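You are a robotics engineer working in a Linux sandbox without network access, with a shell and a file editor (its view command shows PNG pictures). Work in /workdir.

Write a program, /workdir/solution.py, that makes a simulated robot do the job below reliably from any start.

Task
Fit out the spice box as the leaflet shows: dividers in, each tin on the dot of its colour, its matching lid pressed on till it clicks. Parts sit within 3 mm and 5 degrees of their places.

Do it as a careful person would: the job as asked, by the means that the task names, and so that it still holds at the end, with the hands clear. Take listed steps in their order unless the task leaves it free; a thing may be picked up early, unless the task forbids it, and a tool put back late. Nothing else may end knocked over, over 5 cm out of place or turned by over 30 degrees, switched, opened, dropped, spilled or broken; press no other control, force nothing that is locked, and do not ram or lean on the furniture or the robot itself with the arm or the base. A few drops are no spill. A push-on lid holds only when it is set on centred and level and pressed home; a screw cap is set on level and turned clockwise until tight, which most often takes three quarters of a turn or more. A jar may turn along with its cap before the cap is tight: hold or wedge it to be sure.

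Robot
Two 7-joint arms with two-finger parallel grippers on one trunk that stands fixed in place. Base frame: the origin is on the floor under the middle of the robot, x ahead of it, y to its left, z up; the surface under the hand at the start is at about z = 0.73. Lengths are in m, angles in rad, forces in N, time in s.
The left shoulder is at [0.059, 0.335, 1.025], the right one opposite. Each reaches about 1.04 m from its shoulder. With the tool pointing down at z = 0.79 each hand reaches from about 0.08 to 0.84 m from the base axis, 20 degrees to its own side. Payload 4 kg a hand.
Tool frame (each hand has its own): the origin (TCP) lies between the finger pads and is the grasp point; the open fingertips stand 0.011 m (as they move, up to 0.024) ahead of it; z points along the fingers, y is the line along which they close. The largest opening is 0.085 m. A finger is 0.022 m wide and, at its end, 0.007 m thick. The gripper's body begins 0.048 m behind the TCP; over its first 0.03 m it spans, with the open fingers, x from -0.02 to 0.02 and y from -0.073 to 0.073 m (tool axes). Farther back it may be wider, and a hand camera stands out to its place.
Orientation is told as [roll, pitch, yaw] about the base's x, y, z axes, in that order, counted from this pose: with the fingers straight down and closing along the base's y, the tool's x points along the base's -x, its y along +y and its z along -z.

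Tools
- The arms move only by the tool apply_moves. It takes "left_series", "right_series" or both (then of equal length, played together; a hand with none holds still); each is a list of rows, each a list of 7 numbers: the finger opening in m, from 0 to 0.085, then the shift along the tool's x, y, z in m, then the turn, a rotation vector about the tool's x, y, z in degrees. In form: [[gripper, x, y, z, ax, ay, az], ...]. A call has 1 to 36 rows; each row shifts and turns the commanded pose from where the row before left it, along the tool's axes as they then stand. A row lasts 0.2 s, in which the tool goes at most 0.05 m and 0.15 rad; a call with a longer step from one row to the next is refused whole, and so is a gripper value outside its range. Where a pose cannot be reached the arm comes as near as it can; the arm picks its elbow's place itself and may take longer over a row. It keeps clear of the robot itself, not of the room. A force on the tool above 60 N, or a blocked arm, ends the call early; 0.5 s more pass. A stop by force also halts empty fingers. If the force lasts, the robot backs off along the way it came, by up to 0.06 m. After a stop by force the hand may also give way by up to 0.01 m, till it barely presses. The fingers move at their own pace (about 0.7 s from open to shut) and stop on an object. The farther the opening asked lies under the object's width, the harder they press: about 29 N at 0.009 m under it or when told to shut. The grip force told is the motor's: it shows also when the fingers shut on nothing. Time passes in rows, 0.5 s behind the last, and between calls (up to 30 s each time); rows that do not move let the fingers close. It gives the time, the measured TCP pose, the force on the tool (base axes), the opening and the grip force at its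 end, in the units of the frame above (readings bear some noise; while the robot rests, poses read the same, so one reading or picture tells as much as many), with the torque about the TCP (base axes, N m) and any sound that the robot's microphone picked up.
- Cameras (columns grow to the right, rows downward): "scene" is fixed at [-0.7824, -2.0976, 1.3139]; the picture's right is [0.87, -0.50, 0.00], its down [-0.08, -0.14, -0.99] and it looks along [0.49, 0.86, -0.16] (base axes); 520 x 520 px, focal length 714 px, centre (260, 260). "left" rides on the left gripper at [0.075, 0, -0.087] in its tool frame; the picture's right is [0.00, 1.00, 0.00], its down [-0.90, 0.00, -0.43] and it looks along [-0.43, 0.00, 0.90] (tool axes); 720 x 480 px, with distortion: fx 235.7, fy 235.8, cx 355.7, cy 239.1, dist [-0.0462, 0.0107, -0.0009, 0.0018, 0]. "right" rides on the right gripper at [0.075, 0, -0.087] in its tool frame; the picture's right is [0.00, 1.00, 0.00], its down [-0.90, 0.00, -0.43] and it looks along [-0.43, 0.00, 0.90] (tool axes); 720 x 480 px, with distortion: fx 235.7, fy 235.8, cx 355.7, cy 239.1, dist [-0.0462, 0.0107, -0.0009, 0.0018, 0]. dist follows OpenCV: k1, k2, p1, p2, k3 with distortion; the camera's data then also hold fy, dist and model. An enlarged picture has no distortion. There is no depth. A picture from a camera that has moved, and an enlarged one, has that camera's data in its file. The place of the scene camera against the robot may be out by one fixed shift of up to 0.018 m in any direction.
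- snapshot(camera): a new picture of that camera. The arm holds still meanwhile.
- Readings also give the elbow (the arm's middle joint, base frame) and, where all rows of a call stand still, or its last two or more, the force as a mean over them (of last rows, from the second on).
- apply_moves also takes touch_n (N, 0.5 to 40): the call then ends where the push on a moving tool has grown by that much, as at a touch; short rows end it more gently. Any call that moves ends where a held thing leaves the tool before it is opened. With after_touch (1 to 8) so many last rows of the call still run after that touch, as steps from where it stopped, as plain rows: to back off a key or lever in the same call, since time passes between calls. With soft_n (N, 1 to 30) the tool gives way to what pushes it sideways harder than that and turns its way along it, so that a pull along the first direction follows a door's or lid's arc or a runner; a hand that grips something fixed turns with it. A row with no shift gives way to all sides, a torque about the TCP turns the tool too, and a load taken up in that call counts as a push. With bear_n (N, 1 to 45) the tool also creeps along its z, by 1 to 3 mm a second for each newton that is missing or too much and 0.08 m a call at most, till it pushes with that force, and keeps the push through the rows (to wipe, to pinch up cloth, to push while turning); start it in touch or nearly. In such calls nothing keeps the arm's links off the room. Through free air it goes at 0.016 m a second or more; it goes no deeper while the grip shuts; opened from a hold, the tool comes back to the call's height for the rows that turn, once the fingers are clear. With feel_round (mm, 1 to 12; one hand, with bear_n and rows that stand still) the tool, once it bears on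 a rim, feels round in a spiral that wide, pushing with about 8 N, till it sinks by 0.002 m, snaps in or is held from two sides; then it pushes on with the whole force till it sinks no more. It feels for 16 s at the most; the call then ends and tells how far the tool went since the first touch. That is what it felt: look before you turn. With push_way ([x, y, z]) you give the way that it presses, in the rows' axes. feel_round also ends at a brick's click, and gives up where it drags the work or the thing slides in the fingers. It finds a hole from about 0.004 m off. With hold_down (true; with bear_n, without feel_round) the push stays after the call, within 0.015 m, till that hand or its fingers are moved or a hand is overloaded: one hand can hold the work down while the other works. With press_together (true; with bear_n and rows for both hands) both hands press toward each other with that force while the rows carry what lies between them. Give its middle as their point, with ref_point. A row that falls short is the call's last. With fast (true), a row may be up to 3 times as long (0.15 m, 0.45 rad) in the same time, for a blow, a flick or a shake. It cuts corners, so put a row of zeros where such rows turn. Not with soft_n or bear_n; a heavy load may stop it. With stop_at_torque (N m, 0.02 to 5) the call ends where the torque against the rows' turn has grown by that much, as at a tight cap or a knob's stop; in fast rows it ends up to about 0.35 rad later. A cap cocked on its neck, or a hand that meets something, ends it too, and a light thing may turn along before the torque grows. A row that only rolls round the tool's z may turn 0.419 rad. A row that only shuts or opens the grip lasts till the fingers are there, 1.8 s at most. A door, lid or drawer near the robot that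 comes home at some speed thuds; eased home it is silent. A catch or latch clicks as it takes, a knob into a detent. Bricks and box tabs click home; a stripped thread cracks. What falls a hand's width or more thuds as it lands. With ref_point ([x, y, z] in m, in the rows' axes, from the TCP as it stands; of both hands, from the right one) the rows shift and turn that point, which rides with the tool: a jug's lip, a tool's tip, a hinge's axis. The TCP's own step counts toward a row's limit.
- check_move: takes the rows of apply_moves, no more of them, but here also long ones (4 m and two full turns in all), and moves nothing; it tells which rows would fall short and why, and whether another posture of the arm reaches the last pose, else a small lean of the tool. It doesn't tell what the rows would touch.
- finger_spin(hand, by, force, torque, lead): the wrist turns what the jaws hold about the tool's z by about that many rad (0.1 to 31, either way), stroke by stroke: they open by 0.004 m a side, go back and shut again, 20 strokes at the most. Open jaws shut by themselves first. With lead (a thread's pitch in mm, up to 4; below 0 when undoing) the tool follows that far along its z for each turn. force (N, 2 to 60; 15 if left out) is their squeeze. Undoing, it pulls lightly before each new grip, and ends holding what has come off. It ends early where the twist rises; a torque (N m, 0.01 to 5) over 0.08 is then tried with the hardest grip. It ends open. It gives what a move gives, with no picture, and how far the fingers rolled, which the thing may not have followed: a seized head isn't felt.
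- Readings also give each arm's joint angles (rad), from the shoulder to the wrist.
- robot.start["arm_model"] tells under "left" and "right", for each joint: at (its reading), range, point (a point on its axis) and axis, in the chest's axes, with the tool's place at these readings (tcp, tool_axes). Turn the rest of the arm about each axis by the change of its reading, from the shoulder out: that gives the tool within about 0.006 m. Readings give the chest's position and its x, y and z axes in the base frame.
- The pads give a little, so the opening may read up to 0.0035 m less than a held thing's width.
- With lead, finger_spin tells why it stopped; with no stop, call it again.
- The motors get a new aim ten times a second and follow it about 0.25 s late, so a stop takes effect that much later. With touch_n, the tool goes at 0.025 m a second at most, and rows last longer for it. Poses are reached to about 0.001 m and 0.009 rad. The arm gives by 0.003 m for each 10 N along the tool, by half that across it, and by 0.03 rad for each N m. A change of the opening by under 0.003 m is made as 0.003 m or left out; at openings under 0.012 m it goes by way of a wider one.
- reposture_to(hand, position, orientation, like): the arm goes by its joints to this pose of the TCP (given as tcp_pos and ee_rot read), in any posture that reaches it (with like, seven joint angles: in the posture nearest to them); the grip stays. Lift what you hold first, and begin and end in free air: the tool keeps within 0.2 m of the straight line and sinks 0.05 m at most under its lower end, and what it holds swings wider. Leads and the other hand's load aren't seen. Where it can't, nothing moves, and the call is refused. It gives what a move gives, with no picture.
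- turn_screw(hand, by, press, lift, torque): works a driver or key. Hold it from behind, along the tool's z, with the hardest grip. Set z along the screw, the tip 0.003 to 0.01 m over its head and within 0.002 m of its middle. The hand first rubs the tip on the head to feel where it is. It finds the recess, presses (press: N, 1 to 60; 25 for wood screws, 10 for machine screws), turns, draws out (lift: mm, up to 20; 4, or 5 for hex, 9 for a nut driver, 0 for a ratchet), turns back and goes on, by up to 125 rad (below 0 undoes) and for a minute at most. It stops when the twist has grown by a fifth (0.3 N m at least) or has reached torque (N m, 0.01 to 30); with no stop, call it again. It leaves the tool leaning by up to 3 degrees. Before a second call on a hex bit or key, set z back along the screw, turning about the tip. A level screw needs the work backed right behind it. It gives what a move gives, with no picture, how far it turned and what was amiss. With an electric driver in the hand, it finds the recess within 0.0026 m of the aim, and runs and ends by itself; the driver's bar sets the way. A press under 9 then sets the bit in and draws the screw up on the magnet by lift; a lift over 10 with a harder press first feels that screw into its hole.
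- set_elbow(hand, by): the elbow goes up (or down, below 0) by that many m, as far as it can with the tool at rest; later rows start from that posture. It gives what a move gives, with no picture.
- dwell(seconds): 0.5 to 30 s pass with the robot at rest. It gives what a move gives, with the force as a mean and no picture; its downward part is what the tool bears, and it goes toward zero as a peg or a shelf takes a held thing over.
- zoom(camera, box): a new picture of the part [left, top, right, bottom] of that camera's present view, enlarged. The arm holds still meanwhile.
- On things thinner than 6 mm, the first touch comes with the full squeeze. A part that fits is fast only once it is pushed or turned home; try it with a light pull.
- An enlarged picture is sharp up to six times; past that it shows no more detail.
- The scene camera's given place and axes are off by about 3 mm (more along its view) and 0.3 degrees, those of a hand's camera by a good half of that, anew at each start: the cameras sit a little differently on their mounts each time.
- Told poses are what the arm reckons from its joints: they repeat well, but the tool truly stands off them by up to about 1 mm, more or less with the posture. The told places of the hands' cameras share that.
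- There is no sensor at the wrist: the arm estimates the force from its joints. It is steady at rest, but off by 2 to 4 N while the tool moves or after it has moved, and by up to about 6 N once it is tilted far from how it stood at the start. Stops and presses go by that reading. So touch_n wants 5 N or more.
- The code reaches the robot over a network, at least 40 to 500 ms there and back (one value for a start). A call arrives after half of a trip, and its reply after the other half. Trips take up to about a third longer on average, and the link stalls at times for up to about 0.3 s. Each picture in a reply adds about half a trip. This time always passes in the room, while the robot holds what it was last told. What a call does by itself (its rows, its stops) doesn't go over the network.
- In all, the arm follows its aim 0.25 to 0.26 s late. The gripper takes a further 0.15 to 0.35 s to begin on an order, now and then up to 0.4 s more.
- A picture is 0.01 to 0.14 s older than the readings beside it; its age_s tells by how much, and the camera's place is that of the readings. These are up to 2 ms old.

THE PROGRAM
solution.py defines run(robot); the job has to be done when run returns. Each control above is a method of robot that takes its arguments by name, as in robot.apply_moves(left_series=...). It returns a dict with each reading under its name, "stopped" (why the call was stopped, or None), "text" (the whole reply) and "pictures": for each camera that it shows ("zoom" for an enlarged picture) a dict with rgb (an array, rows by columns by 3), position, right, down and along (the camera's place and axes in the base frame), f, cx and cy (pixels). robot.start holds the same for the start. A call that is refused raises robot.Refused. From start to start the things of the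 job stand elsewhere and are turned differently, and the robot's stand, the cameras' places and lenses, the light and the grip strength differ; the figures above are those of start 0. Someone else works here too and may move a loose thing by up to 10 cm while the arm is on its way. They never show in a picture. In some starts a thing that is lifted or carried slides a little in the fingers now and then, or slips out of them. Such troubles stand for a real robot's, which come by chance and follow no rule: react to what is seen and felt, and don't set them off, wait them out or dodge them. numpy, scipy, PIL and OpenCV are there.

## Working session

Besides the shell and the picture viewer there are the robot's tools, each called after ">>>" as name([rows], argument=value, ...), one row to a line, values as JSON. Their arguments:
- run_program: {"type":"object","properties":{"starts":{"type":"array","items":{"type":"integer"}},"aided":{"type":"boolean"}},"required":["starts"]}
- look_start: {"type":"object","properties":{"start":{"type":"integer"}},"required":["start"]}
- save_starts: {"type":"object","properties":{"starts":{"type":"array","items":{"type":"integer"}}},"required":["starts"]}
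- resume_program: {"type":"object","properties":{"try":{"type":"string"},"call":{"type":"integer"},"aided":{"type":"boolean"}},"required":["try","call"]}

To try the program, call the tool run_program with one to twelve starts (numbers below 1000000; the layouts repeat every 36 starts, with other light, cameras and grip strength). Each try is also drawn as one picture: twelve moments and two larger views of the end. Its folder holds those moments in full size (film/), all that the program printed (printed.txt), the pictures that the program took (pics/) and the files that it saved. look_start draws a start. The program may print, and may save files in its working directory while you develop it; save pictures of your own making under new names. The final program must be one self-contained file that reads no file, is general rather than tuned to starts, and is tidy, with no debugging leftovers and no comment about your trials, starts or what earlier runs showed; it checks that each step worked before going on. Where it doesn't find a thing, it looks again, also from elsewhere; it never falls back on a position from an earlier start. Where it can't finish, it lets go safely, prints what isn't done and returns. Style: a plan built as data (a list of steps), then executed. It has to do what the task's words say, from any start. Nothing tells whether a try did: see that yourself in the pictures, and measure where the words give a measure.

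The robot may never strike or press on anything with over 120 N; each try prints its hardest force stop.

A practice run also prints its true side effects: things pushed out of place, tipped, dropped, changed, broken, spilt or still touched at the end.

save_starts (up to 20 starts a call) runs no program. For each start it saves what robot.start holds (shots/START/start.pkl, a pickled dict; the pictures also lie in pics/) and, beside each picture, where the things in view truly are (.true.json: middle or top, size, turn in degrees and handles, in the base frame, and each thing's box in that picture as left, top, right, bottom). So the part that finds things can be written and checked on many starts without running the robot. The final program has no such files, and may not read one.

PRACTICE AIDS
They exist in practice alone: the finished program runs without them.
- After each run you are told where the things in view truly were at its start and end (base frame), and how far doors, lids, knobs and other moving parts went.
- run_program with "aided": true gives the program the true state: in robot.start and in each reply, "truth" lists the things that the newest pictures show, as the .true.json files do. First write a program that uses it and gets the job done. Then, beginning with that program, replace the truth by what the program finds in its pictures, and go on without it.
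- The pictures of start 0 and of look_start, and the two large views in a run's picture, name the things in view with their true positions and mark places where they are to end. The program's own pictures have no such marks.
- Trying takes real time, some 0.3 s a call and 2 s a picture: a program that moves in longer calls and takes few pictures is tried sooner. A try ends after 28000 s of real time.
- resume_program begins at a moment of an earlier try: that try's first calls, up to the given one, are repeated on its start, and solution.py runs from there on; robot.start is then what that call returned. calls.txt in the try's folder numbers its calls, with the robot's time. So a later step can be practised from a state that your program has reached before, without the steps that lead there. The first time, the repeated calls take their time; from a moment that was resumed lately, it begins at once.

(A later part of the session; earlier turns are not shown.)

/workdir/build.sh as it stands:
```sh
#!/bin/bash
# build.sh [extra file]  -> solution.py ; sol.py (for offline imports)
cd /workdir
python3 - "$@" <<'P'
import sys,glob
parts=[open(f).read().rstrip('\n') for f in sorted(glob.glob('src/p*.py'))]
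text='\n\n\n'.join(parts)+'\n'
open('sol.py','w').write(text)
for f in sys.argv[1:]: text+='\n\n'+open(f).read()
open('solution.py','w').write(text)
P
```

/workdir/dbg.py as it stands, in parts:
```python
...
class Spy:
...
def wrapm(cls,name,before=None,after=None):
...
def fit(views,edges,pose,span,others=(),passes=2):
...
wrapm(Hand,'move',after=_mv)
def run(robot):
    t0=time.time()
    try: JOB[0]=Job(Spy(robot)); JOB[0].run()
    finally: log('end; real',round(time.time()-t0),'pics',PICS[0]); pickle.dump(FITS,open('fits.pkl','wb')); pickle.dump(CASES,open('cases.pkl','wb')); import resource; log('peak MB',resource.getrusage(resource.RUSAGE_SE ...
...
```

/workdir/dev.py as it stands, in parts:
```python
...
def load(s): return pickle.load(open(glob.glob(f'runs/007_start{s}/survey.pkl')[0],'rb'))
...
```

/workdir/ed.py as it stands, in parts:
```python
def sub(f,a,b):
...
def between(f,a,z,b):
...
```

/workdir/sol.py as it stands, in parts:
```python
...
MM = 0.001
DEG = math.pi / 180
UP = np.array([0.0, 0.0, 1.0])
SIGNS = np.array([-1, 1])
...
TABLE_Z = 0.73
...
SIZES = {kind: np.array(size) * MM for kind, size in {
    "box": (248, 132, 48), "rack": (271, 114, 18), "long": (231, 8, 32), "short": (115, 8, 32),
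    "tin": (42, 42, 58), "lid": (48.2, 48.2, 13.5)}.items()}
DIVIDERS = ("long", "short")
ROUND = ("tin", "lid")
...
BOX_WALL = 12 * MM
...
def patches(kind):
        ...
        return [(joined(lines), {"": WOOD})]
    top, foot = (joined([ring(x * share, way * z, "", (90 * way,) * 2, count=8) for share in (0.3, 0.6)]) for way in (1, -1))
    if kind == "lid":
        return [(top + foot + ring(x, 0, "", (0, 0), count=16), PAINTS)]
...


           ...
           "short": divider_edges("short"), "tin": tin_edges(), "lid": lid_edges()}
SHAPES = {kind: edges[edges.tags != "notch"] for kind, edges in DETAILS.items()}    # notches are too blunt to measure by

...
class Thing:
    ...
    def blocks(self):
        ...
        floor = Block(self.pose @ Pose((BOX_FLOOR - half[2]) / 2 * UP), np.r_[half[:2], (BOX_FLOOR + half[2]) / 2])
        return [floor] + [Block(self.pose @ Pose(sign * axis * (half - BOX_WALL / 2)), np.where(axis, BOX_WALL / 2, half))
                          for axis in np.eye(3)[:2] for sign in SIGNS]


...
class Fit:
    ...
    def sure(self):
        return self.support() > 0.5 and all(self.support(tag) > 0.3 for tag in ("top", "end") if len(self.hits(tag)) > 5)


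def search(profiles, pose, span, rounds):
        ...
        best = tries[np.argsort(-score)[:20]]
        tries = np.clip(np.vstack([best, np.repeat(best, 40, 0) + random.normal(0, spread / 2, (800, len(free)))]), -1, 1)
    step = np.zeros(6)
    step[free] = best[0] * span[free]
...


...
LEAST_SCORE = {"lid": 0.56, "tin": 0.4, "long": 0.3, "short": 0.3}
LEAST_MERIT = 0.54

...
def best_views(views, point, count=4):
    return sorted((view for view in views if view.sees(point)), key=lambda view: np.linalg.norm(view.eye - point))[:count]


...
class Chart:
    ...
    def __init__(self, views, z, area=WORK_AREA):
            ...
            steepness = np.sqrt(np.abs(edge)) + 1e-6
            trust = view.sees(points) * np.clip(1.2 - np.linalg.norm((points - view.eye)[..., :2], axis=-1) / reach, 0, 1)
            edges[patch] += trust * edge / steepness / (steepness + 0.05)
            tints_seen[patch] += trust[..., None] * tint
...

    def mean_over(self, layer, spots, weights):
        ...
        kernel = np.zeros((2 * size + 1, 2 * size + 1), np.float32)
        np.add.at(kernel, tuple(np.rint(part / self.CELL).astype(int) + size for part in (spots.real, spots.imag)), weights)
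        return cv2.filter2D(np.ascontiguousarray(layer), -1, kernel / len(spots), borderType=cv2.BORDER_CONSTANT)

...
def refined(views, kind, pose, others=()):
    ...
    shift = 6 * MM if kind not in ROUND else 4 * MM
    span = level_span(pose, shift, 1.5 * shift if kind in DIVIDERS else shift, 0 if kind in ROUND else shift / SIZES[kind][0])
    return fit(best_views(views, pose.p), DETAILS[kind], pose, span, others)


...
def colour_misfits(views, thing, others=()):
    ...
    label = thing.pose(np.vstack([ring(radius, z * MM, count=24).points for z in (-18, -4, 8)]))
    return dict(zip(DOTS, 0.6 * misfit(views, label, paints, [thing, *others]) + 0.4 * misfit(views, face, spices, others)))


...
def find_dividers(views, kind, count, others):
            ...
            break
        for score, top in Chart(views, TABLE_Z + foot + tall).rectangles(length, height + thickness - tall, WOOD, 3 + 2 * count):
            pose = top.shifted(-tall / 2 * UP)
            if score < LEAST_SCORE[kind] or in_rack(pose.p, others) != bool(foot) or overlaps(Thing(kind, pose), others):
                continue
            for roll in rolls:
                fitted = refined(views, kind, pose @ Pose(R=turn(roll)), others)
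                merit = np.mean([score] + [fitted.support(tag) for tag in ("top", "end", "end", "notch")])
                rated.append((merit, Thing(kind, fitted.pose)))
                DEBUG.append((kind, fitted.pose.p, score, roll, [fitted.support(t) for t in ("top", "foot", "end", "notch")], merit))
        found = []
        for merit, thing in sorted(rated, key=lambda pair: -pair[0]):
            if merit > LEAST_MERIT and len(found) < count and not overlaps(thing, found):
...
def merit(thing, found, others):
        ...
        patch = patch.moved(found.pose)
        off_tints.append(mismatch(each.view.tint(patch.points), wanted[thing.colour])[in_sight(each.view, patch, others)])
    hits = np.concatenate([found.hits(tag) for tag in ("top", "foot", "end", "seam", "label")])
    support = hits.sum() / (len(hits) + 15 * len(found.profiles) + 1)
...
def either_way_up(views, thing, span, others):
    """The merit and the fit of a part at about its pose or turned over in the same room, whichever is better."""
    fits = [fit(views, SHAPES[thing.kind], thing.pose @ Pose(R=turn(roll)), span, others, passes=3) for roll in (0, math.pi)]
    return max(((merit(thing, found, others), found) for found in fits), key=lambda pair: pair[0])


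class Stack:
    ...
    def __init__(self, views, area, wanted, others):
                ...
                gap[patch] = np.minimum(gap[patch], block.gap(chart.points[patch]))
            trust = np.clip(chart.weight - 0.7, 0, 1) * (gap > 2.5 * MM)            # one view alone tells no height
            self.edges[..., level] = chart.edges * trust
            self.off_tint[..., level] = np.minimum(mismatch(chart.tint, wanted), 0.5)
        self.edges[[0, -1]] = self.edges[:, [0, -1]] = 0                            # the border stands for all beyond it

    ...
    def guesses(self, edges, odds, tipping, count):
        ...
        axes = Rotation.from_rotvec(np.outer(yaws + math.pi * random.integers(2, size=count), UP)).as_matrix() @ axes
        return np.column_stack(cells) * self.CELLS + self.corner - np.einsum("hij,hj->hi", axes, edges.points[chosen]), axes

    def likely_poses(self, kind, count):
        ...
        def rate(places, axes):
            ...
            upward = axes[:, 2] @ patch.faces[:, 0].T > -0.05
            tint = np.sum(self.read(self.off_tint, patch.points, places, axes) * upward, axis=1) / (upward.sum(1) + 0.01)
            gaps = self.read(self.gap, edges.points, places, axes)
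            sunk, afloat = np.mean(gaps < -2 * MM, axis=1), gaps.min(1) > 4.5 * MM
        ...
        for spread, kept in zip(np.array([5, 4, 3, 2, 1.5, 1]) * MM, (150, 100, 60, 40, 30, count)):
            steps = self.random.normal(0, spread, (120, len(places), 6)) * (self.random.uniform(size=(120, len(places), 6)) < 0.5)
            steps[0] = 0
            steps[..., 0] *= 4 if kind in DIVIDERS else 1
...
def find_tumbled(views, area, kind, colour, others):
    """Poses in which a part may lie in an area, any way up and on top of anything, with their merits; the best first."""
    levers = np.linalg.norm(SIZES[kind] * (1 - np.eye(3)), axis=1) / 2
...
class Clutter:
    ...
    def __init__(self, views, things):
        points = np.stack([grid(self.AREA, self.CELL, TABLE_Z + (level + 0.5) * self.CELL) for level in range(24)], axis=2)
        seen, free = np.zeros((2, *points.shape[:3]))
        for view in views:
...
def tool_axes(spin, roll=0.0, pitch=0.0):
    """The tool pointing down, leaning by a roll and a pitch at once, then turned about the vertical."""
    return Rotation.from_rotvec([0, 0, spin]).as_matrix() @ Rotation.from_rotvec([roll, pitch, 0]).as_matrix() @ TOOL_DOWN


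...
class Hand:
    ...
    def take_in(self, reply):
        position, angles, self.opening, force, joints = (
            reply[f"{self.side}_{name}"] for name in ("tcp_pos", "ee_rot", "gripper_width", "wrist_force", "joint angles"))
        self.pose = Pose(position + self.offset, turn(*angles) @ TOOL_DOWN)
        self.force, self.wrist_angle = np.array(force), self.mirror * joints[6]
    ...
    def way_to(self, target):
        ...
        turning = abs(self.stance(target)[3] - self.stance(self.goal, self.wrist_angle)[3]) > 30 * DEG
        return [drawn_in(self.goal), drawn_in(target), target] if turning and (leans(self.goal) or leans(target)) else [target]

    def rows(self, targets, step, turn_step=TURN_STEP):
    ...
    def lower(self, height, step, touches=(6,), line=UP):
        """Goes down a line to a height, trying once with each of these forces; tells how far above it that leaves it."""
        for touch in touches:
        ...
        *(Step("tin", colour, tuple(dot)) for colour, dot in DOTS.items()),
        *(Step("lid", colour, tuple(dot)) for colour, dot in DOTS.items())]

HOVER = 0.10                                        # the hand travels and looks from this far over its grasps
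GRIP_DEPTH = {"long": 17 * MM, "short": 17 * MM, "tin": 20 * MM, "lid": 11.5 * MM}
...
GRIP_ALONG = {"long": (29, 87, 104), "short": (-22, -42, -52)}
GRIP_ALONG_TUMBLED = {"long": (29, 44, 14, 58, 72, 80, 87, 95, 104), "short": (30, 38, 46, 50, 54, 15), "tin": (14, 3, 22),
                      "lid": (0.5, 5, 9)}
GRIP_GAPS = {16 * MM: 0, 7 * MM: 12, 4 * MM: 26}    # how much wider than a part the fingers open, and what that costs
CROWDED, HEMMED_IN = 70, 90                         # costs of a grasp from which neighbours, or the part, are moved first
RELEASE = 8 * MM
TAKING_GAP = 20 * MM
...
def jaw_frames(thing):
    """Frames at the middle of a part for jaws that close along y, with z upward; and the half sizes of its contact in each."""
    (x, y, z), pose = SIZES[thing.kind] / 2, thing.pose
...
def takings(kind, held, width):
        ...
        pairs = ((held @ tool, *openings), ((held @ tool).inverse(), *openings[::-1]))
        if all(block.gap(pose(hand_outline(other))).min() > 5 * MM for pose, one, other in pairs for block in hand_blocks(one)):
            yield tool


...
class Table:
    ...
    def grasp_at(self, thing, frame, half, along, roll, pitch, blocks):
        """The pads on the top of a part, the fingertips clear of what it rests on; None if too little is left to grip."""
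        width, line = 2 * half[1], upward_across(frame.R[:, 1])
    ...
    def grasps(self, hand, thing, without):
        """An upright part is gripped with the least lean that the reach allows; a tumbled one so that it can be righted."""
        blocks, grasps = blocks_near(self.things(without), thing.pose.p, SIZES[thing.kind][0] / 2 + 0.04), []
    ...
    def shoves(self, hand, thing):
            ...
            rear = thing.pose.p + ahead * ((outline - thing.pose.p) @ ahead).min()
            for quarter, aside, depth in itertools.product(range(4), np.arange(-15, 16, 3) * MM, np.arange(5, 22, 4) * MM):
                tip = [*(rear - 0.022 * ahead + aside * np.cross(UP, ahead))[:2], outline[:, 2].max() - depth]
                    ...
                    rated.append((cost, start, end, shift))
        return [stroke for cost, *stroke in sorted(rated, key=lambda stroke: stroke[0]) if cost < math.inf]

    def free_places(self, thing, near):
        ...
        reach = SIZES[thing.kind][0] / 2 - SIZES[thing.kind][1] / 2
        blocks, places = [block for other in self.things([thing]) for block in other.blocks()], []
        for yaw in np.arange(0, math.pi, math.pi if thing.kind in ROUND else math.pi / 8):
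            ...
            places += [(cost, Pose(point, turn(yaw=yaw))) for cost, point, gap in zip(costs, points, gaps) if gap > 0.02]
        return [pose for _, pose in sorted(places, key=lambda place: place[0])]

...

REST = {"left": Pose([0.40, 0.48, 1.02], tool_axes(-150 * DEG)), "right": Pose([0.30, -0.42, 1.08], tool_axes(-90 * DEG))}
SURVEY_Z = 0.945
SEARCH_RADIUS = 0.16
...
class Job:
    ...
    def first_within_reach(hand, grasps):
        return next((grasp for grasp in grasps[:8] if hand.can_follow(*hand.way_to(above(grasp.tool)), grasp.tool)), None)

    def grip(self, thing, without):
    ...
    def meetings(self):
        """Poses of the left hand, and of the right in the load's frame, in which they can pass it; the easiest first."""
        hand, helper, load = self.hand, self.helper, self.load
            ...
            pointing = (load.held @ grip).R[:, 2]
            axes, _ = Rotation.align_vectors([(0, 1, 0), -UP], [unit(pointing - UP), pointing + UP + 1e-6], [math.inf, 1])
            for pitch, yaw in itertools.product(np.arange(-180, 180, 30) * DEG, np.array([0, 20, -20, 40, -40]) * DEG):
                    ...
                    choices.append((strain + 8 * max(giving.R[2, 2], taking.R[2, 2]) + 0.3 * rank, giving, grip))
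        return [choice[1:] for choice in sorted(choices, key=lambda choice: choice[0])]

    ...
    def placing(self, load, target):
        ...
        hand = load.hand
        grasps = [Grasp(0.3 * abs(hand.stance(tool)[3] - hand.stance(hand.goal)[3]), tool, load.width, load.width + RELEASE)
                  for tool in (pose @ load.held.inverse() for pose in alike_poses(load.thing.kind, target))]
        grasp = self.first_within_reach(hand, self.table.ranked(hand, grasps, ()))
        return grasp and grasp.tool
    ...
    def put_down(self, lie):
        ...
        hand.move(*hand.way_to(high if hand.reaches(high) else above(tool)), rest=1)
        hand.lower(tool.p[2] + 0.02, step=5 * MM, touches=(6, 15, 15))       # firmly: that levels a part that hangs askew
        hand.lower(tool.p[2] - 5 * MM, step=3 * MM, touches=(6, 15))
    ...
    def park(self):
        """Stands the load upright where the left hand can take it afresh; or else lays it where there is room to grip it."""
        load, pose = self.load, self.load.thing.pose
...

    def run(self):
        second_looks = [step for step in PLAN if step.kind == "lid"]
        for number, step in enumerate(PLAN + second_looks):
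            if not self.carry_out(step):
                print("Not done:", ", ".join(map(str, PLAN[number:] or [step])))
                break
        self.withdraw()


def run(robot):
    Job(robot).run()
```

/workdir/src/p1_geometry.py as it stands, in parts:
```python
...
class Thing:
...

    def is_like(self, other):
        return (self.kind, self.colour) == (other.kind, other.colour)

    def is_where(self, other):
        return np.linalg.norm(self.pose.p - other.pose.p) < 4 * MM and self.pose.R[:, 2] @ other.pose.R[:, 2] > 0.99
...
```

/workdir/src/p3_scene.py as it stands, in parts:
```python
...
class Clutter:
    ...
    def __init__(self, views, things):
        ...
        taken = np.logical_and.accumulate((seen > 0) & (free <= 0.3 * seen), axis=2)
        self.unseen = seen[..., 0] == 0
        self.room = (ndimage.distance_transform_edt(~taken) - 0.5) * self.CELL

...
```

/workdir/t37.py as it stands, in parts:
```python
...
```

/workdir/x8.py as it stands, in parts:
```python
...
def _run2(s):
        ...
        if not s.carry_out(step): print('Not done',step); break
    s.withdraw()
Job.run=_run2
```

```bash
cd /workdir; python3 - <<'E'
from ed import *
# ---- 1
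sub(1,'''    top, foot = (joined([ring(x * share, way * z, "", (90 * way,) * 2, count=8) for share in (0.3, 0.6)]) for way in (1, -1))
''','''    foot, top = (joined([ring(x * share, way * z, "", (90 * way,) * 2, count=8) for share in (0.3, 0.6)])
                 for way in SIGNS)
''')
sub(1,'''for kind, edges in DETAILS.items()}    # notches are too blunt to measure by''','''for kind, edges in DETAILS.items()}    # notches are too blunt to fit''')
sub(1,'''        return [floor] + [Block(self.pose @ Pose(sign * axis * (half - BOX_WALL / 2)), np.where(axis, BOX_WALL / 2, half))
                          for axis in np.eye(3)[:2] for sign in SIGNS]
''','''        walls = [Block(self.pose @ Pose(sign * axis * (half - BOX_WALL / 2)), np.where(axis, BOX_WALL / 2, half))
                 for axis in np.eye(3)[:2] for sign in SIGNS]
        return [floor, *walls]
''')
# ---- 2
sub(2,'''        return self.support() > 0.5 and all(self.support(tag) > 0.3 for tag in ("top", "end") if len(self.hits(tag)) > 5)
''','''        shown = [tag for tag in ("top", "end") if len(self.hits(tag)) > 5]
        return self.support() > 0.5 and all(self.support(tag) > 0.3 for tag in shown)
''')
sub(2,'''        tries = np.clip(np.vstack([best, np.repeat(best, 40, 0) + random.normal(0, spread / 2, (800, len(free)))]), -1, 1)
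''','''        variants = np.repeat(best, 40, 0) + random.normal(0, spread / 2, (800, len(free)))
        tries = np.clip(np.vstack([best, variants]), -1, 1)
''')
# ---- 3
sub(3,'''    return sorted((view for view in views if view.sees(point)), key=lambda view: np.linalg.norm(view.eye - point))[:count]
''','''    seeing = [view for view in views if view.sees(point)]
    return sorted(seeing, key=lambda view: np.linalg.norm(view.eye - point))[:count]
''')
sub(3,'''            trust = view.sees(points) * np.clip(1.2 - np.linalg.norm((points - view.eye)[..., :2], axis=-1) / reach, 0, 1)
''','''            aside = np.linalg.norm((points - view.eye)[..., :2], axis=-1)
            trust = view.sees(points) * np.clip(1.2 - aside / reach, 0, 1)
''')
sub(3,'''        np.add.at(kernel, tuple(np.rint(part / self.CELL).astype(int) + size for part in (spots.real, spots.imag)), weights)
''','''        cells = tuple(np.rint(part / self.CELL).astype(int) + size for part in (spots.real, spots.imag))
        np.add.at(kernel, cells, weights)
''')
sub(3,'''    span = level_span(pose, shift, 1.5 * shift if kind in DIVIDERS else shift, 0 if kind in ROUND else shift / SIZES[kind][0])
    return fit(best_views(views, pose.p), DETAILS[kind], pose, span, others)
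''','''    across, yaw = 1.5 * shift if kind in DIVIDERS else shift, 0 if kind in ROUND else shift / SIZES[kind][0]
    return fit(best_views(views, pose.p), DETAILS[kind], pose, level_span(pose, shift, across, yaw), others)
''')
sub(3,'''    return dict(zip(DOTS, 0.6 * misfit(views, label, paints, [thing, *others]) + 0.4 * misfit(views, face, spices, others)))
''','''    misfits = 0.6 * misfit(views, label, paints, [thing, *others]) + 0.4 * misfit(views, face, spices, others)
    return dict(zip(DOTS, misfits))
''')
sub(3,'''        for score, top in Chart(views, TABLE_Z + foot + tall).rectangles(length, height + thickness - tall, WOOD, 3 + 2 * count):
            pose = top.shifted(-tall / 2 * UP)
            if score < LEAST_SCORE[kind] or in_rack(pose.p, others) != bool(foot) or overlaps(Thing(kind, pose), others):
                continue
''','''        chart = Chart(views, TABLE_Z + foot + tall)
        for score, top in chart.rectangles(length, height + thickness - tall, WOOD, 3 + 2 * count):
            pose = top.shifted(-tall / 2 * UP)
            possible = in_rack(pose.p, others) == bool(foot) and not overlaps(Thing(kind, pose), others)
            if score < LEAST_SCORE[kind] or not possible:
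                continue
''')
sub(3,'''                merit = np.mean([score] + [fitted.support(tag) for tag in ("top", "end", "end", "notch")])
                rated.append((merit, Thing(kind, fitted.pose)))
        found = []
        for merit, thing in sorted(rated, key=lambda pair: -pair[0]):
            if merit > LEAST_MERIT and''','''                worth = np.mean([score] + [fitted.support(tag) for tag in ("top", "end", "end", "notch")])
                rated.append((worth, Thing(kind, fitted.pose)))
        found = []
        for worth, thing in sorted(rated, key=lambda pair: -pair[0]):
            if worth > LEAST_WORTH and''')
sub(3,'LEAST_MERIT = 0.54','LEAST_WORTH = 0.54')
sub(3,'''        off_tints.append(mismatch(each.view.tint(patch.points), wanted[thing.colour])[in_sight(each.view, patch, others)])
''','''        shown = in_sight(each.view, patch, others)
        off_tints.append(mismatch(each.view.tint(patch.points), wanted[thing.colour])[shown])
''')
sub(3,'''    fits = [fit(views, SHAPES[thing.kind], thing.pose @ Pose(R=turn(roll)), span, others, passes=3) for roll in (0, math.pi)]
''','''    fits = [fit(views, SHAPES[thing.kind], thing.pose @ Pose(R=turn(roll)), span, others, passes=3)
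            for roll in (0, math.pi)]
''')
sub(3,'''= 0                            # the border stands for all beyond it''','''= 0                    # the border stands for all beyond it''')
sub(3,'''(gap > 2.5 * MM)            # one view alone''','''(gap > 2.5 * MM)    # one view alone''')
sub(3,'''        return np.column_stack(cells) * self.CELLS + self.corner - np.einsum("hij,hj->hi", axes, edges.points[chosen]), axes
''','''        on_edges = np.column_stack(cells) * self.CELLS + self.corner
        return on_edges - np.einsum("hij,hj->hi", axes, edges.points[chosen]), axes
''')
sub(3,'''            tint = np.sum(self.read(self.off_tint, patch.points, places, axes) * upward, axis=1) / (upward.sum(1) + 0.01)
''','''            off_tints = self.read(self.off_tint, patch.points, places, axes)
            tint = np.sum(off_tints * upward, axis=1) / (upward.sum(1) + 0.01)
''')
sub(3,'''            steps = self.random.normal(0, spread, (120, len(places), 6)) * (self.random.uniform(size=(120, len(places), 6)) < 0.5)
''','''            shape = (120, len(places), 6)
            steps = self.random.normal(0, spread, shape) * (self.random.uniform(size=shape) < 0.5)
''')
sub(3,'''"""Poses in which a part may lie in an area, any way up and on top of anything, with their merits; the best first."""''','''"""How a part may lie in an area, any way up and on top of anything: merits and things, the best first."""''')
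sub(3,'''        points = np.stack([grid(self.AREA, self.CELL, TABLE_Z + (level + 0.5) * self.CELL) for level in range(24)], axis=2)
''','''        heights = TABLE_Z + (np.arange(24) + 0.5) * self.CELL
        points = np.stack([grid(self.AREA, self.CELL, z) for z in heights], axis=2)
''')
# ---- 4
sub(4,'''    return Rotation.from_rotvec([0, 0, spin]).as_matrix() @ Rotation.from_rotvec([roll, pitch, 0]).as_matrix() @ TOOL_DOWN
''','''    return turn(yaw=spin) @ Rotation.from_rotvec([roll, pitch, 0]).as_matrix() @ TOOL_DOWN
''')
sub(4,'''        position, angles, self.opening, force, joints = (
            reply[f"{self.side}_{name}"] for name in ("tcp_pos", "ee_rot", "gripper_width", "wrist_force", "joint angles"))
''','''        names = ("tcp_pos", "ee_rot", "gripper_width", "wrist_force", "joint angles")
        position, angles, self.opening, force, joints = (reply[f"{self.side}_{name}"] for name in names)
''')
sub(4,'''        return [drawn_in(self.goal), drawn_in(target), target] if turning and (leans(self.goal) or leans(target)) else [target]
''','''        if turning and (leans(self.goal) or leans(target)):
            return [drawn_in(self.goal), drawn_in(target), target]
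        return [target]
''')
sub(4,'''"""Goes down a line to a height, trying once with each of these forces; tells how far above it that leaves it."""''','''"""Goes down a line to a height or a touch, trying these forces in turn; tells how far it falls short."""''')
# ---- 5
sub(5,'''GRIP_ALONG_TUMBLED = {"long": (29, 44, 14, 58, 72, 80, 87, 95, 104), "short": (30, 38, 46, 50, 54, 15), "tin": (14, 3, 22),
                      "lid": (0.5, 5, 9)}''','''GRIP_ALONG_TUMBLED = {"long": (29, 44, 14, 58, 72, 80, 87, 95, 104), "short": (30, 38, 46, 50, 54, 15),
                      "tin": (14, 3, 22), "lid": (0.5, 5, 9)}''')
sub(5,'''CROWDED, HEMMED_IN = 70, 90                         # costs of a grasp from which neighbours, or the part, are moved first
''','''CROWDED = 70                                        # the cost of a grasp from which a neighbour is first taken away
HEMMED_IN = 90                                      # and that from which the part is first pushed free
''')
sub(5,'''"""Frames at the middle of a part for jaws that close along y, with z upward; and the half sizes of its contact in each."""''','''"""Frames at the middle of a part for jaws that close along y, with z upward; each with the contact's half sizes."""''')
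sub(5,'''        if all(block.gap(pose(hand_outline(other))).min() > 5 * MM for pose, one, other in pairs for block in hand_blocks(one)):
''','''        if all(block.gap(pose(hand_outline(other))).min() > 5 * MM
               for pose, one, other in pairs for block in hand_blocks(one)):
''')
sub(5,'''"""The pads on the top of a part, the fingertips clear of what it rests on; None if too little is left to grip."""''','''"""The pads on the top of a part, with the fingertips raised clear of what it rests on."""''')
sub(5,'''"""An upright part is gripped with the least lean that the reach allows; a tumbled one so that it can be righted."""''','''"""An upright part is gripped with the least lean within reach; a tumbled one so that it can be righted."""''')
between(5,'''            for quarter, aside, depth in itertools.product''','''        return [stroke for''','''            for quarter, aside, depth in itertools.product(range(4), range(-15, 16, 3), range(5, 22, 4)):
                tip = rear - 0.022 * ahead + aside * MM * np.cross(UP, ahead)
                tip[2] = outline[:, 2].max() - depth * MM
                spin = math.atan2(ahead[1], ahead[0]) + quarter * math.pi / 2
                start = Pose(tip + fingertip(0) * UP, tool_axes(spin))
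                end = start.shifted(shift + 0.011 * ahead)
                swept = np.linspace(start(hand_outline(0)), end(hand_outline(0)), 12).reshape(-1, 3)
                pushes = tip[2] > TABLE_Z + 2 * MM and thing.body.gap(swept).min() < -MM
                if pushes and hand.reaches(above(start), above(end)):
                    cost = trouble + self.crowding(swept, blocks) + abs(aside) - depth + hand.wrist_turn(start) ** 2
                    rated.append((cost, start, end, shift))
''')
between(5,'''        blocks, places = [block for other in self.things([thing])''','''        return [pose for _, pose''','''        obstacles = [self.box.body, self.clutter] + [other.body for other in self.things([thing, self.box])]
        places = []
        for yaw in np.arange(0, math.pi, math.pi if thing.kind in ROUND else math.pi / 8):
            axes = turn(yaw=yaw)
            spine = points[:, None] + np.linspace(-reach, reach, 13)[:, None] * axes[:, 0]
            spine[..., 2] = TABLE_Z + 4 * MM
            gaps = np.min([obstacle.gap(spine) for obstacle in obstacles], axis=(0, 2)) - SIZES[thing.kind][1] / 2
            costs = 8 * np.maximum(0.05 - gaps, 0) + 0.5 * np.linalg.norm(points - near, axis=1)
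            places += [(cost, Pose(point, axes)) for cost, point, gap in zip(costs, points, gaps) if gap > 0.02]
''')
sub(5,'''        *(Step("lid", colour, tuple(dot)) for colour, dot in DOTS.items())]
''','''        *(Step("lid", colour, tuple(dot)) for colour, dot in DOTS.items())]
LAST_LOOKS = [step for step in PLAN if step.kind == "lid"]          # a step that is done is only checked again
''')
# ---- 6
sub(6,'''REST = {"left": Pose([0.40, 0.48, 1.02], tool_axes(-150 * DEG)), "right": Pose''','''REST = {"left": Pose([0.40, 0.48, 1.02], tool_axes(-150 * DEG)),
        "right": Pose''')
sub(6,'''        return next((grasp for grasp in grasps[:8] if hand.can_follow(*hand.way_to(above(grasp.tool)), grasp.tool)), None)
''','''        reached = (grasp for grasp in grasps[:8] if hand.can_follow(*hand.way_to(above(grasp.tool)), grasp.tool))
        return next(reached, None)
''')
sub(6,'''"""Poses of the left hand, and of the right in the load's frame, in which they can pass it; the easiest first."""''','''"""Poses of the left hand, and of the right in the load's frame, for passing it over; the easiest first."""''')
between(6,'''            axes, _ = Rotation.align_vectors(''','''        return [choice[1:]''','''            between, along = unit(pointing - UP), pointing + UP + 1e-6
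            axes = Rotation.align_vectors([(0, 1, 0), -UP], [between, along], [math.inf, 1])[0].as_matrix()
            for pitch, yaw in itertools.product(np.arange(-180, 180, 30) * DEG, np.array([0, 20, -20, 40, -40]) * DEG):
                giving = Pose(R=turn(0, pitch, yaw) @ axes)
                giving.p = MEETING - giving(load.held.p)
                taking = giving @ load.held @ grip
                upward = max(giving.R[2, 2], taking.R[2, 2])
                if upward < 0.15 and hand.reaches(giving) and helper.reaches(taking, drawn_back(taking)):
                    strain = hand.wrist_turn(giving) ** 2 + helper.wrist_turn(taking) ** 2 + 8 * yaw ** 2
                    choices.append((strain + 8 * upward + 0.3 * rank, giving, grip))
''')
sub(6,'''        grasps = [Grasp(0.3 * abs(hand.stance(tool)[3] - hand.stance(hand.goal)[3]), tool, load.width, load.width + RELEASE)
                  for tool in (pose @ load.held.inverse() for pose in alike_poses(load.thing.kind, target))]
''','''        spin = hand.stance(hand.goal)[3]
        grasps = [Grasp(0.3 * abs(hand.stance(tool)[3] - spin), tool, load.width, load.width + RELEASE)
                  for tool in (pose @ load.held.inverse() for pose in alike_poses(load.thing.kind, target))]
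''')
sub(6,'''touches=(6, 15, 15))       # firmly: that levels a part that hangs askew''','''touches=(6, 15, 15))      # a firm push levels a part that hangs askew''')
sub(6,'''"""Stands the load upright where the left hand can take it afresh; or else lays it where there is room to grip it."""''','''"""Stands the load upright for the left hand to take afresh, or else lays it where there is room to grip it."""''')
between(6,'''    def run(self):''','''def run(robot)''','''    def run(self):
        for number, step in enumerate(PLAN + LAST_LOOKS):
            if not self.carry_out(step):
                print("Not done:", ", ".join(map(str, PLAN[number:] or [step])))
                return


''')
sub(6,'''    Job(robot).run()''','''    job = Job(robot)
    try:
        job.run()
    finally:
        job.withdraw()''')
sub('dbg.py','try: JOB[0]=Job(Spy(robot)); JOB[0].run()','try: _main(Spy(robot))')
sub('dbg.py','def run(robot):','''_main=run; wrapm(Job,'__init__',before=lambda s,r:JOB.__setitem__(0,None),after=lambda s,*a:JOB.__setitem__(0,s))
def run(robot):''')
sub('x8.py','    s.withdraw()\n','')
E
./build.sh; awk 'length>120{print FILENAME":"FNR": "$0}' src/p*.py; cat > unused.py <<'E'
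import ast,re,collections
s=open('sol.py').read(); t=ast.parse(s)
uses=collections.Counter(n.id if isinstance(n,ast.Name) else n.attr for n in ast.walk(t) if isinstance(n,(ast.Name,ast.Attribute)) and isinstance(n.ctx,ast.Load))
for n in ast.walk(t):
    if isinstance(n,(ast.FunctionDef,ast.ClassDef)) and not uses[n.name] and not n.name.startswith('__'): print('unused',n.name)
    if isinstance(n,ast.Attribute) and isinstance(n.ctx,ast.Store) and not uses[n.attr]: print('unused attr',n.attr)
    if isinstance(n,(ast.Import,ast.ImportFrom)):
        for a in n.names:
            if not uses[a.asname or a.name]: print('unused import',a.name)
    if isinstance(n,ast.FunctionDef):
        L={m.id for m in ast.walk(n) if isinstance(m,ast.Name) and isinstance(m.ctx,ast.Load)}
        S={m.id for m in ast.walk(n) if isinstance(m,ast.Name) and isinstance(m.ctx,ast.Store)}|{a.arg for a in n.args.args}
        if S-L-{'_','self'}: print('unused local',n.name,S-L-{'_','self'})
for n in t.body:
    if isinstance(n,ast.Assign):
        for m in ast.walk(n.targets[0]):
            if isinstance(m,ast.Name) and not uses[m.id]: print('unused const',m.id)
import builtins
defined={m.id for m in ast.walk(t) if isinstance(m,ast.Name) and isinstance(m.ctx,ast.Store)}|{m.name for m in ast.walk(t) if isinstance(m,(ast.FunctionDef,ast.ClassDef,ast.ExceptHandler))}|{m.arg for m in ast.walk(t) if isinstance(m,ast.arg)}|{(a.asname or a.name) for m in ast.walk(t) if isinstance(m,(ast.Import,ast.ImportFrom)) for a in m.names}|set(dir(builtins))
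print('undefined',{m.id for m in ast.walk(t) if isinstance(m,ast.Name)}-defined)
E
python3 unused.py; python3 t36.py | grep -v "^  " | cut -c1-150; python3 t37.py | head -3
```

```text
unused is_like
unused attr unseen
undefined set()
10.5 [ 0.66 -0.01  0.75] [(33, array([ 0.03, -0.01,  0.  ]))] 1
23.0 [0.65 0.35 0.74] [(120, array([0.  , 0.05, 0.  ])), (113, array([-0.  , -0.11,  0.  ]))] 8
23.3 [0.72 0.2  0.73] [(34, array([ 0.05, -0.  , -0.  ])), (39, array([-0.03,  0.  ,  0.  ]))] 2
28.0 [0.63 0.29 0.75] [(31, array([ 0.  , -0.15, -0.  ]))] 0
0.15 [0.79 0.36 0.75] 175 -90
0.14 [0.5  0.34 0.77] 160 88
-0.03 [0.66 0.36 0.75] 20 -91
```

```bash
cd /workdir; python3 - <<'E'
from ed import *
between(1,'    def is_like(','    def is_where','')
sub(3,'        self.unseen = seen[..., 0] == 0\n','')
E
./build.sh dbg.py x6.py; python3 unused.py; python3 -c "import solution"; rm -f log.txt; cp -r src src_v5
```

```text
undefined set()
```

>>> run_program(starts=[24,31,21,34,22,25], aided=true)

```text
start 24: the program ran to its end; ended at 2180 s after 1429 calls; force stops 0; side effects: none; picture: runs/036_start24/film.png
truly, at the start (base frame, m): spice box middle [0.564, 0.297, 0.754], turned -90.0 degrees; long divider middle [0.681, 0.3, 0.754], turned -90.0 degrees; short divider middle [0.656, 0.129, 0.746], turned -176.0 degrees; short divider middle [0.721, 0.226, 0.754], turned -90.0 degrees; short divider middle [0.734, 0.555, 0.746], turned -75.0 degrees; red tin middle [0.359, 0.496, 0.759], turned 114.0 degrees; yellow tin middle [0.564, 0.664, 0.759], turned -147.0 degrees; green tin middle [0.572, 0.756, 0.759], turned -84.0 degrees; blue tin middle [0.658, 0.664, 0.759], turned -148.0 degrees; orange tin middle [0.658, 0.49, 0.759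], turned 151.0 degrees; black tin middle [0.485, 0.532, 0.759], turned -32.0 degrees; white tin middle [0.329, 0.366, 0.759], turned -95.0 degrees; purple tin middle [0.559, 0.545, 0.759], turned -23.0 degrees; red lid middle [0.523, -0.017, 0.737], turned 24.0 degrees; yellow lid middle [0.459, 0.128, 0.737], turned 89.0 degrees; green lid middle [0.603, 0.012, 0.737], turned -102.0 degrees
truly, at the end (base frame, m): spice box middle [0.564, 0.297, 0.754], turned -90.0 degrees; long divider middle [0.564, 0.297, 0.762], turned -90.0 degrees; short divider middle [0.565, 0.355, 0.762], turned 180.0 degrees; short divider middle [0.564, 0.296, 0.762], turned 0.0 degrees; short divider middle [0.564, 0.239, 0.762], turned 0.0 degrees; red tin middle [0.594, 0.383, 0.775], turned 124.0 degrees; yellow tin middle [0.593, 0.326, 0.775], turned -132.0 degrees; green tin middle [0.592, 0.266, 0.775], turned -155.0 degrees; blue tin middle [0.593, 0.21, 0.775], turned -170.0 degrees; orange tin middle [0.537, 0.383, 0.775], turned 52.0 degrees; black tin middle [0.536, 0.325, 0.775], turned 40.0 degrees; white tin middle [0.536, 0.267, 0.775], turned -155.0 degrees; purple tin middle [0.536, 0.21, 0.775], turned -62.0 degrees; red lid middle [0.594, 0.383, 0.801], turned 99.0 degrees; yellow lid middle [0.593, 0.326, 0.801], turned 134.0 degrees; green lid middle [0.592, 0.266, 0.801], turned -118.0 degrees
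short divider: injected drop
green tin: the green tin has slid in the fingers
purple tin: the purple tin has slid in the fingers
purple tin: stopped in row 4 (left hand): the held thing left the tool; the commanded pose is now the measured one
black tin: injected drop
black tin: stopped in row 2 (left hand): the held thing left the tool; the commanded pose is now the measured one
orange tin: injected drop
white lid: injected drop
black lid: injected drop

start 31: the program ran to its end; ended at 1685 s after 1192 calls; force stops 0; side effects: none; picture: runs/036_start31/film.png
truly, at the start (base frame, m): spice box middle [0.555, 0.315, 0.754], turned -88.0 degrees; long divider middle [0.669, 0.291, 0.754], turned -90.0 degrees; short divider middle [0.628, 0.49, 0.746], turned 10.0 degrees; short divider middle [0.708, 0.216, 0.754], turned -90.0 degrees; short divider middle [0.749, 0.29, 0.754], turned -90.0 degrees; red tin middle [0.618, 0.584, 0.759], turned 146.0 degrees; yellow tin middle [0.447, 0.666, 0.759], turned -114.0 degrees; green tin middle [0.815, 0.592, 0.759], turned 29.0 degrees; blue tin middle [0.518, 0.515, 0.759], turned -23.0 degrees; orange tin middle [0.308, 0.443, 0.759], turned -96.0 degrees; black tin middle [0.427, 0.599, 0.759], turned -81.0 degrees; white tin middle [0.725, 0.583, 0.759], turned 111.0 degrees; purple tin middle [0.593, 0.698, 0.759], turned 69.0 degrees; red lid middle [0.312, 0.129, 0.737], turned 89.0 degrees; yellow lid middle [0.469, 0.105, 0.737], turned 150.0 degrees; green lid middle [0.421, 0.37, 0.737], turned 38.0 degrees
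truly, at the end (base frame, m): spice box middle [0.555, 0.315, 0.754], turned -88.0 degrees; long divider middle [0.555, 0.315, 0.762], turned -88.0 degrees; short divider middle [0.553, 0.372, 0.762], turned 2.0 degrees; short divider middle [0.557, 0.256, 0.762], turned 2.0 degrees; short divider middle [0.556, 0.314, 0.762], turned 2.0 degrees; blue tin middle [0.587, 0.228, 0.775], turned -36.0 degrees; orange tin middle [0.524, 0.402, 0.775], turned -79.0 degrees; black tin middle [0.525, 0.342, 0.775], turned -64.0 degrees; red lid middle [0.583, 0.403, 0.801], turned -180.0 degrees; yellow lid middle [0.584, 0.344, 0.801], turned 137.0 degrees; green lid middle [0.587, 0.286, 0.802], turned 81.0 degrees; blue lid middle [0.587, 0.228, 0.801], turned 152.0 degrees; orange lid middle [0.524, 0.402, 0.801], turned -55.0 degrees; black lid middle [0.525, 0.342, 0.801], turned -5.0 degrees; noodle bowl middle [0.531, -0.305, 0.744], turned -90.0 degrees; noodle press base middle [0.568, -0.52, 0.818], turned -90.0 degrees
short divider: injected drop
yellow tin: injected drop
purple tin: injected drop
green lid: injected drop
orange lid: injected drop

start 21: the program ran to its end; ended at 2322 s after 1451 calls; force stops 0; side effects: none; picture: runs/036_start21/film.png
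truly, at the start (base frame, m): spice box middle [0.569, 0.309, 0.754], turned -96.0 degrees; long divider middle [0.681, 0.3, 0.754], turned -90.0 degrees; short divider middle [0.721, 0.374, 0.754], turned -90.0 degrees; short divider middle [0.721, 0.226, 0.754], turned -90.0 degrees; short divider middle [0.743, 0.505, 0.746], turned 93.0 degrees; red tin middle [0.394, 0.39, 0.759], turned 99.0 degrees; yellow tin middle [0.531, 0.753, 0.759], turned -93.0 degrees; green tin middle [0.37, 0.618, 0.759], turned -13.0 degrees; blue tin middle [0.513, 0.597, 0.759], turned -64.0 degrees; orange tin middle [0.658, 0.517, 0.759], turned 155.0 degrees; black tin middle [0.637, 0.66, 0.759], turned -141.0 degrees; white tin middle [0.425, 0.527, 0.759], turned -146.0 degrees; purple tin middle [0.754, 0.607, 0.759], turned 80.0 degrees; red lid middle [0.4, 0.124, 0.737], turned -170.0 degrees; yellow lid middle [0.711, 0.107, 0.737], turned -79.0 degrees; green lid middle [0.428, 0.31, 0.737], turned -120.0 degrees
truly, at the end (base frame, m): spice box middle [0.569, 0.309, 0.754], turned -96.0 degrees; long divider middle [0.569, 0.309, 0.762], turned -96.0 degrees; short divider middle [0.575, 0.367, 0.762], turned 174.0 degrees; short divider middle [0.569, 0.308, 0.762], turned 174.0 degrees; short divider middle [0.563, 0.251, 0.762], turned 174.0 degrees; green tin middle [0.594, 0.277, 0.775], turned -19.0 degrees; blue tin middle [0.59, 0.219, 0.775], turned -107.0 degrees; orange tin middle [0.549, 0.399, 0.775], turned 170.0 degrees; black tin middle [0.544, 0.341, 0.775], turned -33.0 degrees; purple tin middle [0.532, 0.225, 0.775], turned 175.0 degrees; red lid middle [0.607, 0.393, 0.801], turned -101.0 degrees; yellow lid middle [0.6, 0.335, 0.801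], turned -18.0 degrees; green lid middle [0.594, 0.277, 0.801], turned -171.0 degrees; blue lid middle [0.59, 0.219, 0.801], turned 122.0 degrees; orange lid middle [0.549, 0.399, 0.801], turned 85.0 degrees; black lid middle [0.544, 0.341, 0.801], turned 162.0 degrees
short divider: injected drop
blue tin: the blue tin has slid in the fingers
purple tin: injected drop
black tin: the black tin has slid in the fingers
black tin: stopped in row 7 (left hand): the held thing left the tool; the commanded pose is now the measured one
black tin: the black tin has slid in the fingers
orange tin: injected drop
purple lid: injected drop
orange lid: injected drop

start 34: the program ran to its end; ended at 2236 s after 1249 calls; force stops 0; side effects: none; picture: runs/036_start34/film.png
truly, at the start (base frame, m): spice box middle [0.572, 0.308, 0.754], turned -90.0 degrees; long divider middle [0.681, 0.3, 0.754], turned -90.0 degrees; short divider middle [0.737, 0.609, 0.746], turned 95.0 degrees; short divider middle [0.721, 0.226, 0.754], turned -90.0 degrees; short divider middle [0.761, 0.3, 0.754], turned -90.0 degrees; red tin middle [0.414, 0.289, 0.759], turned -118.0 degrees; yellow tin middle [0.504, 0.683, 0.759], turned -80.0 degrees; green tin middle [0.583, 0.664, 0.759], turned -44.0 degrees; blue tin middle [0.465, 0.497, 0.759], turned -91.0 degrees; orange tin middle [0.387, 0.418, 0.759], turned -108.0 degrees; black tin middle [0.661, 0.539, 0.759], turned -52.0 degrees; white tin middle [0.435, 0.605, 0.759], turned -89.0 degrees; purple tin middle [0.578, 0.529, 0.759], turned -138.0 degrees; red lid middle [0.754, -0.053, 0.737], turned -15.0 degrees; yellow lid middle [0.701, 0.108, 0.737], turned -114.0 degrees; green lid middle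 [0.612, -0.08, 0.737], turned 150.0 degrees
truly, at the end (base frame, m): spice box middle [0.572, 0.308, 0.754], turned -90.0 degrees; long divider middle [0.572, 0.308, 0.762], turned -90.0 degrees; short divider middle [0.572, 0.367, 0.762], turned 0.0 degrees; short divider middle [0.572, 0.308, 0.762], turned 0.0 degrees; short divider middle [0.572, 0.25, 0.762], turned 0.0 degrees; red tin middle [0.602, 0.395, 0.775], turned -71.0 degrees; yellow tin middle [0.601, 0.337, 0.775], turned 168.0 degrees; green tin middle [0.602, 0.28, 0.775], turned -29.0 degrees; blue tin middle [0.602, 0.221, 0.775], turned -103.0 degrees; orange tin middle [0.544, 0.396, 0.775], turned -78.0 degrees; black tin middle [0.544, 0.338, 0.775], turned -22.0 degrees; white tin middle [0.543, 0.28, 0.775], turned -74.0 degrees; purple tin middle [0.544, 0.221, 0.775], turned -153.0 degrees; red lid middle [0.602, 0.395, 0.801], turned 59.0 degrees; yellow lid middle [0.601, 0.337, 0.801], turned -144.0 degrees; green lid middle [0.602, 0.28, 0.801], turned 146.0 degrees
long divider: injected drop
yellow tin: injected drop
red tin: stopped in row 1 (left hand): the held thing left the tool; the commanded pose is now the measured one
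green lid: the green lid has slid in the fingers
purple lid: injected drop
white lid: injected drop
black lid: stopped in row 4 (left hand): the held thing left the tool; the commanded pose is now the measured one

start 22: the program ran to its end; ended at 2354 s after 1364 calls; force stops 0; side effects: none; picture: runs/036_start22/film.png
truly, at the start (base frame, m): spice box middle [0.619, 0.273, 0.754], turned -90.0 degrees; long divider middle [0.73, 0.304, 0.754], turned -90.0 degrees; short divider middle [0.77, 0.378, 0.754], turned -90.0 degrees; short divider middle [0.77, 0.23, 0.754], turned -90.0 degrees; short divider middle [0.81, 0.304, 0.754], turned -90.0 degrees; red tin middle [0.478, 0.602, 0.759], turned 137.0 degrees; yellow tin middle [0.666, 0.495, 0.759], turned -174.0 degrees; green tin middle [0.814, 0.608, 0.759], turned -22.0 degrees; blue tin middle [0.552, 0.596, 0.759], turned 172.0 degrees; orange tin middle [0.473, 0.37, 0.759], turned -118.0 degrees; black tin middle [0.633, 0.671, 0.759], turned -103.0 degrees; white tin middle [0.595, 0.45, 0.759], turned 179.0 degrees; purple tin middle [0.72, 0.585, 0.759], turned 15.0 degrees; red lid middle [0.814, -0.027, 0.737], turned 56.0 degrees; yellow lid middle [0.602, -0.046, 0.737], turned 176.0 degrees; green lid middle [0.671, 0.082, 0.737], turned 139.0 degrees
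truly, at the end (base frame, m): spice box middle [0.619, 0.272, 0.754], turned -90.0 degrees; long divider middle [0.619, 0.273, 0.762], turned -90.0 degrees; short divider middle [0.619, 0.33, 0.762], turned 180.0 degrees; short divider middle [0.619, 0.272, 0.762], turned 0.0 degrees; short divider middle [0.619, 0.215, 0.762], turned 0.0 degrees; red tin middle [0.649, 0.36, 0.775], turned 152.0 degrees; yellow tin middle [0.649, 0.302, 0.775], turned -145.0 degrees; green tin middle [0.648, 0.244, 0.775], turned -82.0 degrees; blue tin middle [0.649, 0.186, 0.775], turned 142.0 degrees; orange tin middle [0.59, 0.36, 0.775], turned -73.0 degrees; black tin middle [0.59, 0.301, 0.775], turned -115.0 degrees; white tin middle [0.59, 0.243, 0.775], turned 110.0 degrees; purple tin middle [0.59, 0.186, 0.775], turned 0.0 degrees; red lid middle [0.649, 0.36, 0.801], turned 40.0 degrees; yellow lid middle [0.649, 0.302, 0.801], turned -108.0 degrees; green lid middle [0.648, 0.244, 0.801], turned -131.0 degrees
short divider: injected drop
short divider: the short divider cannot be pressed home
white tin: injected drop
black tin: injected drop
white lid: injected drop
orange lid: injected drop

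start 25: the program ran to its end; ended at 2093 s after 1358 calls; force stops 0; side effects: none; picture: runs/036_start25/film.png
truly, at the start (base frame, m): spice box middle [0.618, 0.359, 0.754], turned -92.0 degrees; long divider middle [0.731, 0.35, 0.754], turned -90.0 degrees; short divider middle [0.717, 0.573, 0.746], turned 164.0 degrees; short divider middle [0.466, 0.38, 0.746], turned -107.0 degrees; short divider middle [0.811, 0.35, 0.754], turned -90.0 degrees; red tin middle [0.582, 0.785, 0.759], turned -133.0 degrees; yellow tin middle [0.603, 0.665, 0.759], turned 83.0 degrees; green tin middle [0.553, 0.567, 0.759], turned -2.0 degrees; blue tin middle [0.67, 0.657, 0.759], turned -62.0 degrees; orange tin middle [0.773, 0.709, 0.759], turned -50.0 degrees; black tin middle [0.395, 0.476, 0.759], turned -27.0 degrees; white tin middle [0.853, 0.628, 0.759], turned 112.0 degrees; purple tin middle [0.522, 0.654, 0.759], turned 129.0 degrees; red lid middle [0.562, 0.153, 0.737], turned 157.0 degrees; yellow lid middle [0.656, 0.131, 0.737], turned 59.0 degrees; green lid middle [0.746, 0.126, 0.737], turned 82.0 degrees
truly, at the end (base frame, m): spice box middle [0.618, 0.359, 0.754], turned -92.0 degrees; long divider middle [0.618, 0.359, 0.762], turned -92.0 degrees; short divider middle [0.62, 0.417, 0.762], turned 178.0 degrees; short divider middle [0.616, 0.301, 0.762], turned 178.0 degrees; short divider middle [0.618, 0.359, 0.762], turned 178.0 degrees; red tin middle [0.649, 0.445, 0.775], turned -135.0 degrees; yellow tin middle [0.648, 0.387, 0.775], turned 41.0 degrees; orange tin middle [0.593, 0.447, 0.775], turned -127.0 degrees; black tin middle [0.59, 0.39, 0.775], turned -14.0 degrees; white tin middle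 [0.588, 0.331, 0.775], turned 65.0 degrees; purple tin middle [0.586, 0.274, 0.775], turned 112.0 degrees; red lid middle [0.649, 0.445, 0.801], turned -145.0 degrees; yellow lid middle [0.648, 0.387, 0.801], turned 117.0 degrees; green lid middle [0.646, 0.329, 0.801], turned 51.0 degrees; blue lid middle [0.645, 0.272, 0.801], turned -147.0 degrees; orange lid middle [0.593, 0.447, 0.801], turned 144.0 degrees
short divider: injected drop
green tin: the green tin is not where it was
green tin: injected drop
yellow tin: injected drop
purple lid: injected drop
black lid: injected drop
```

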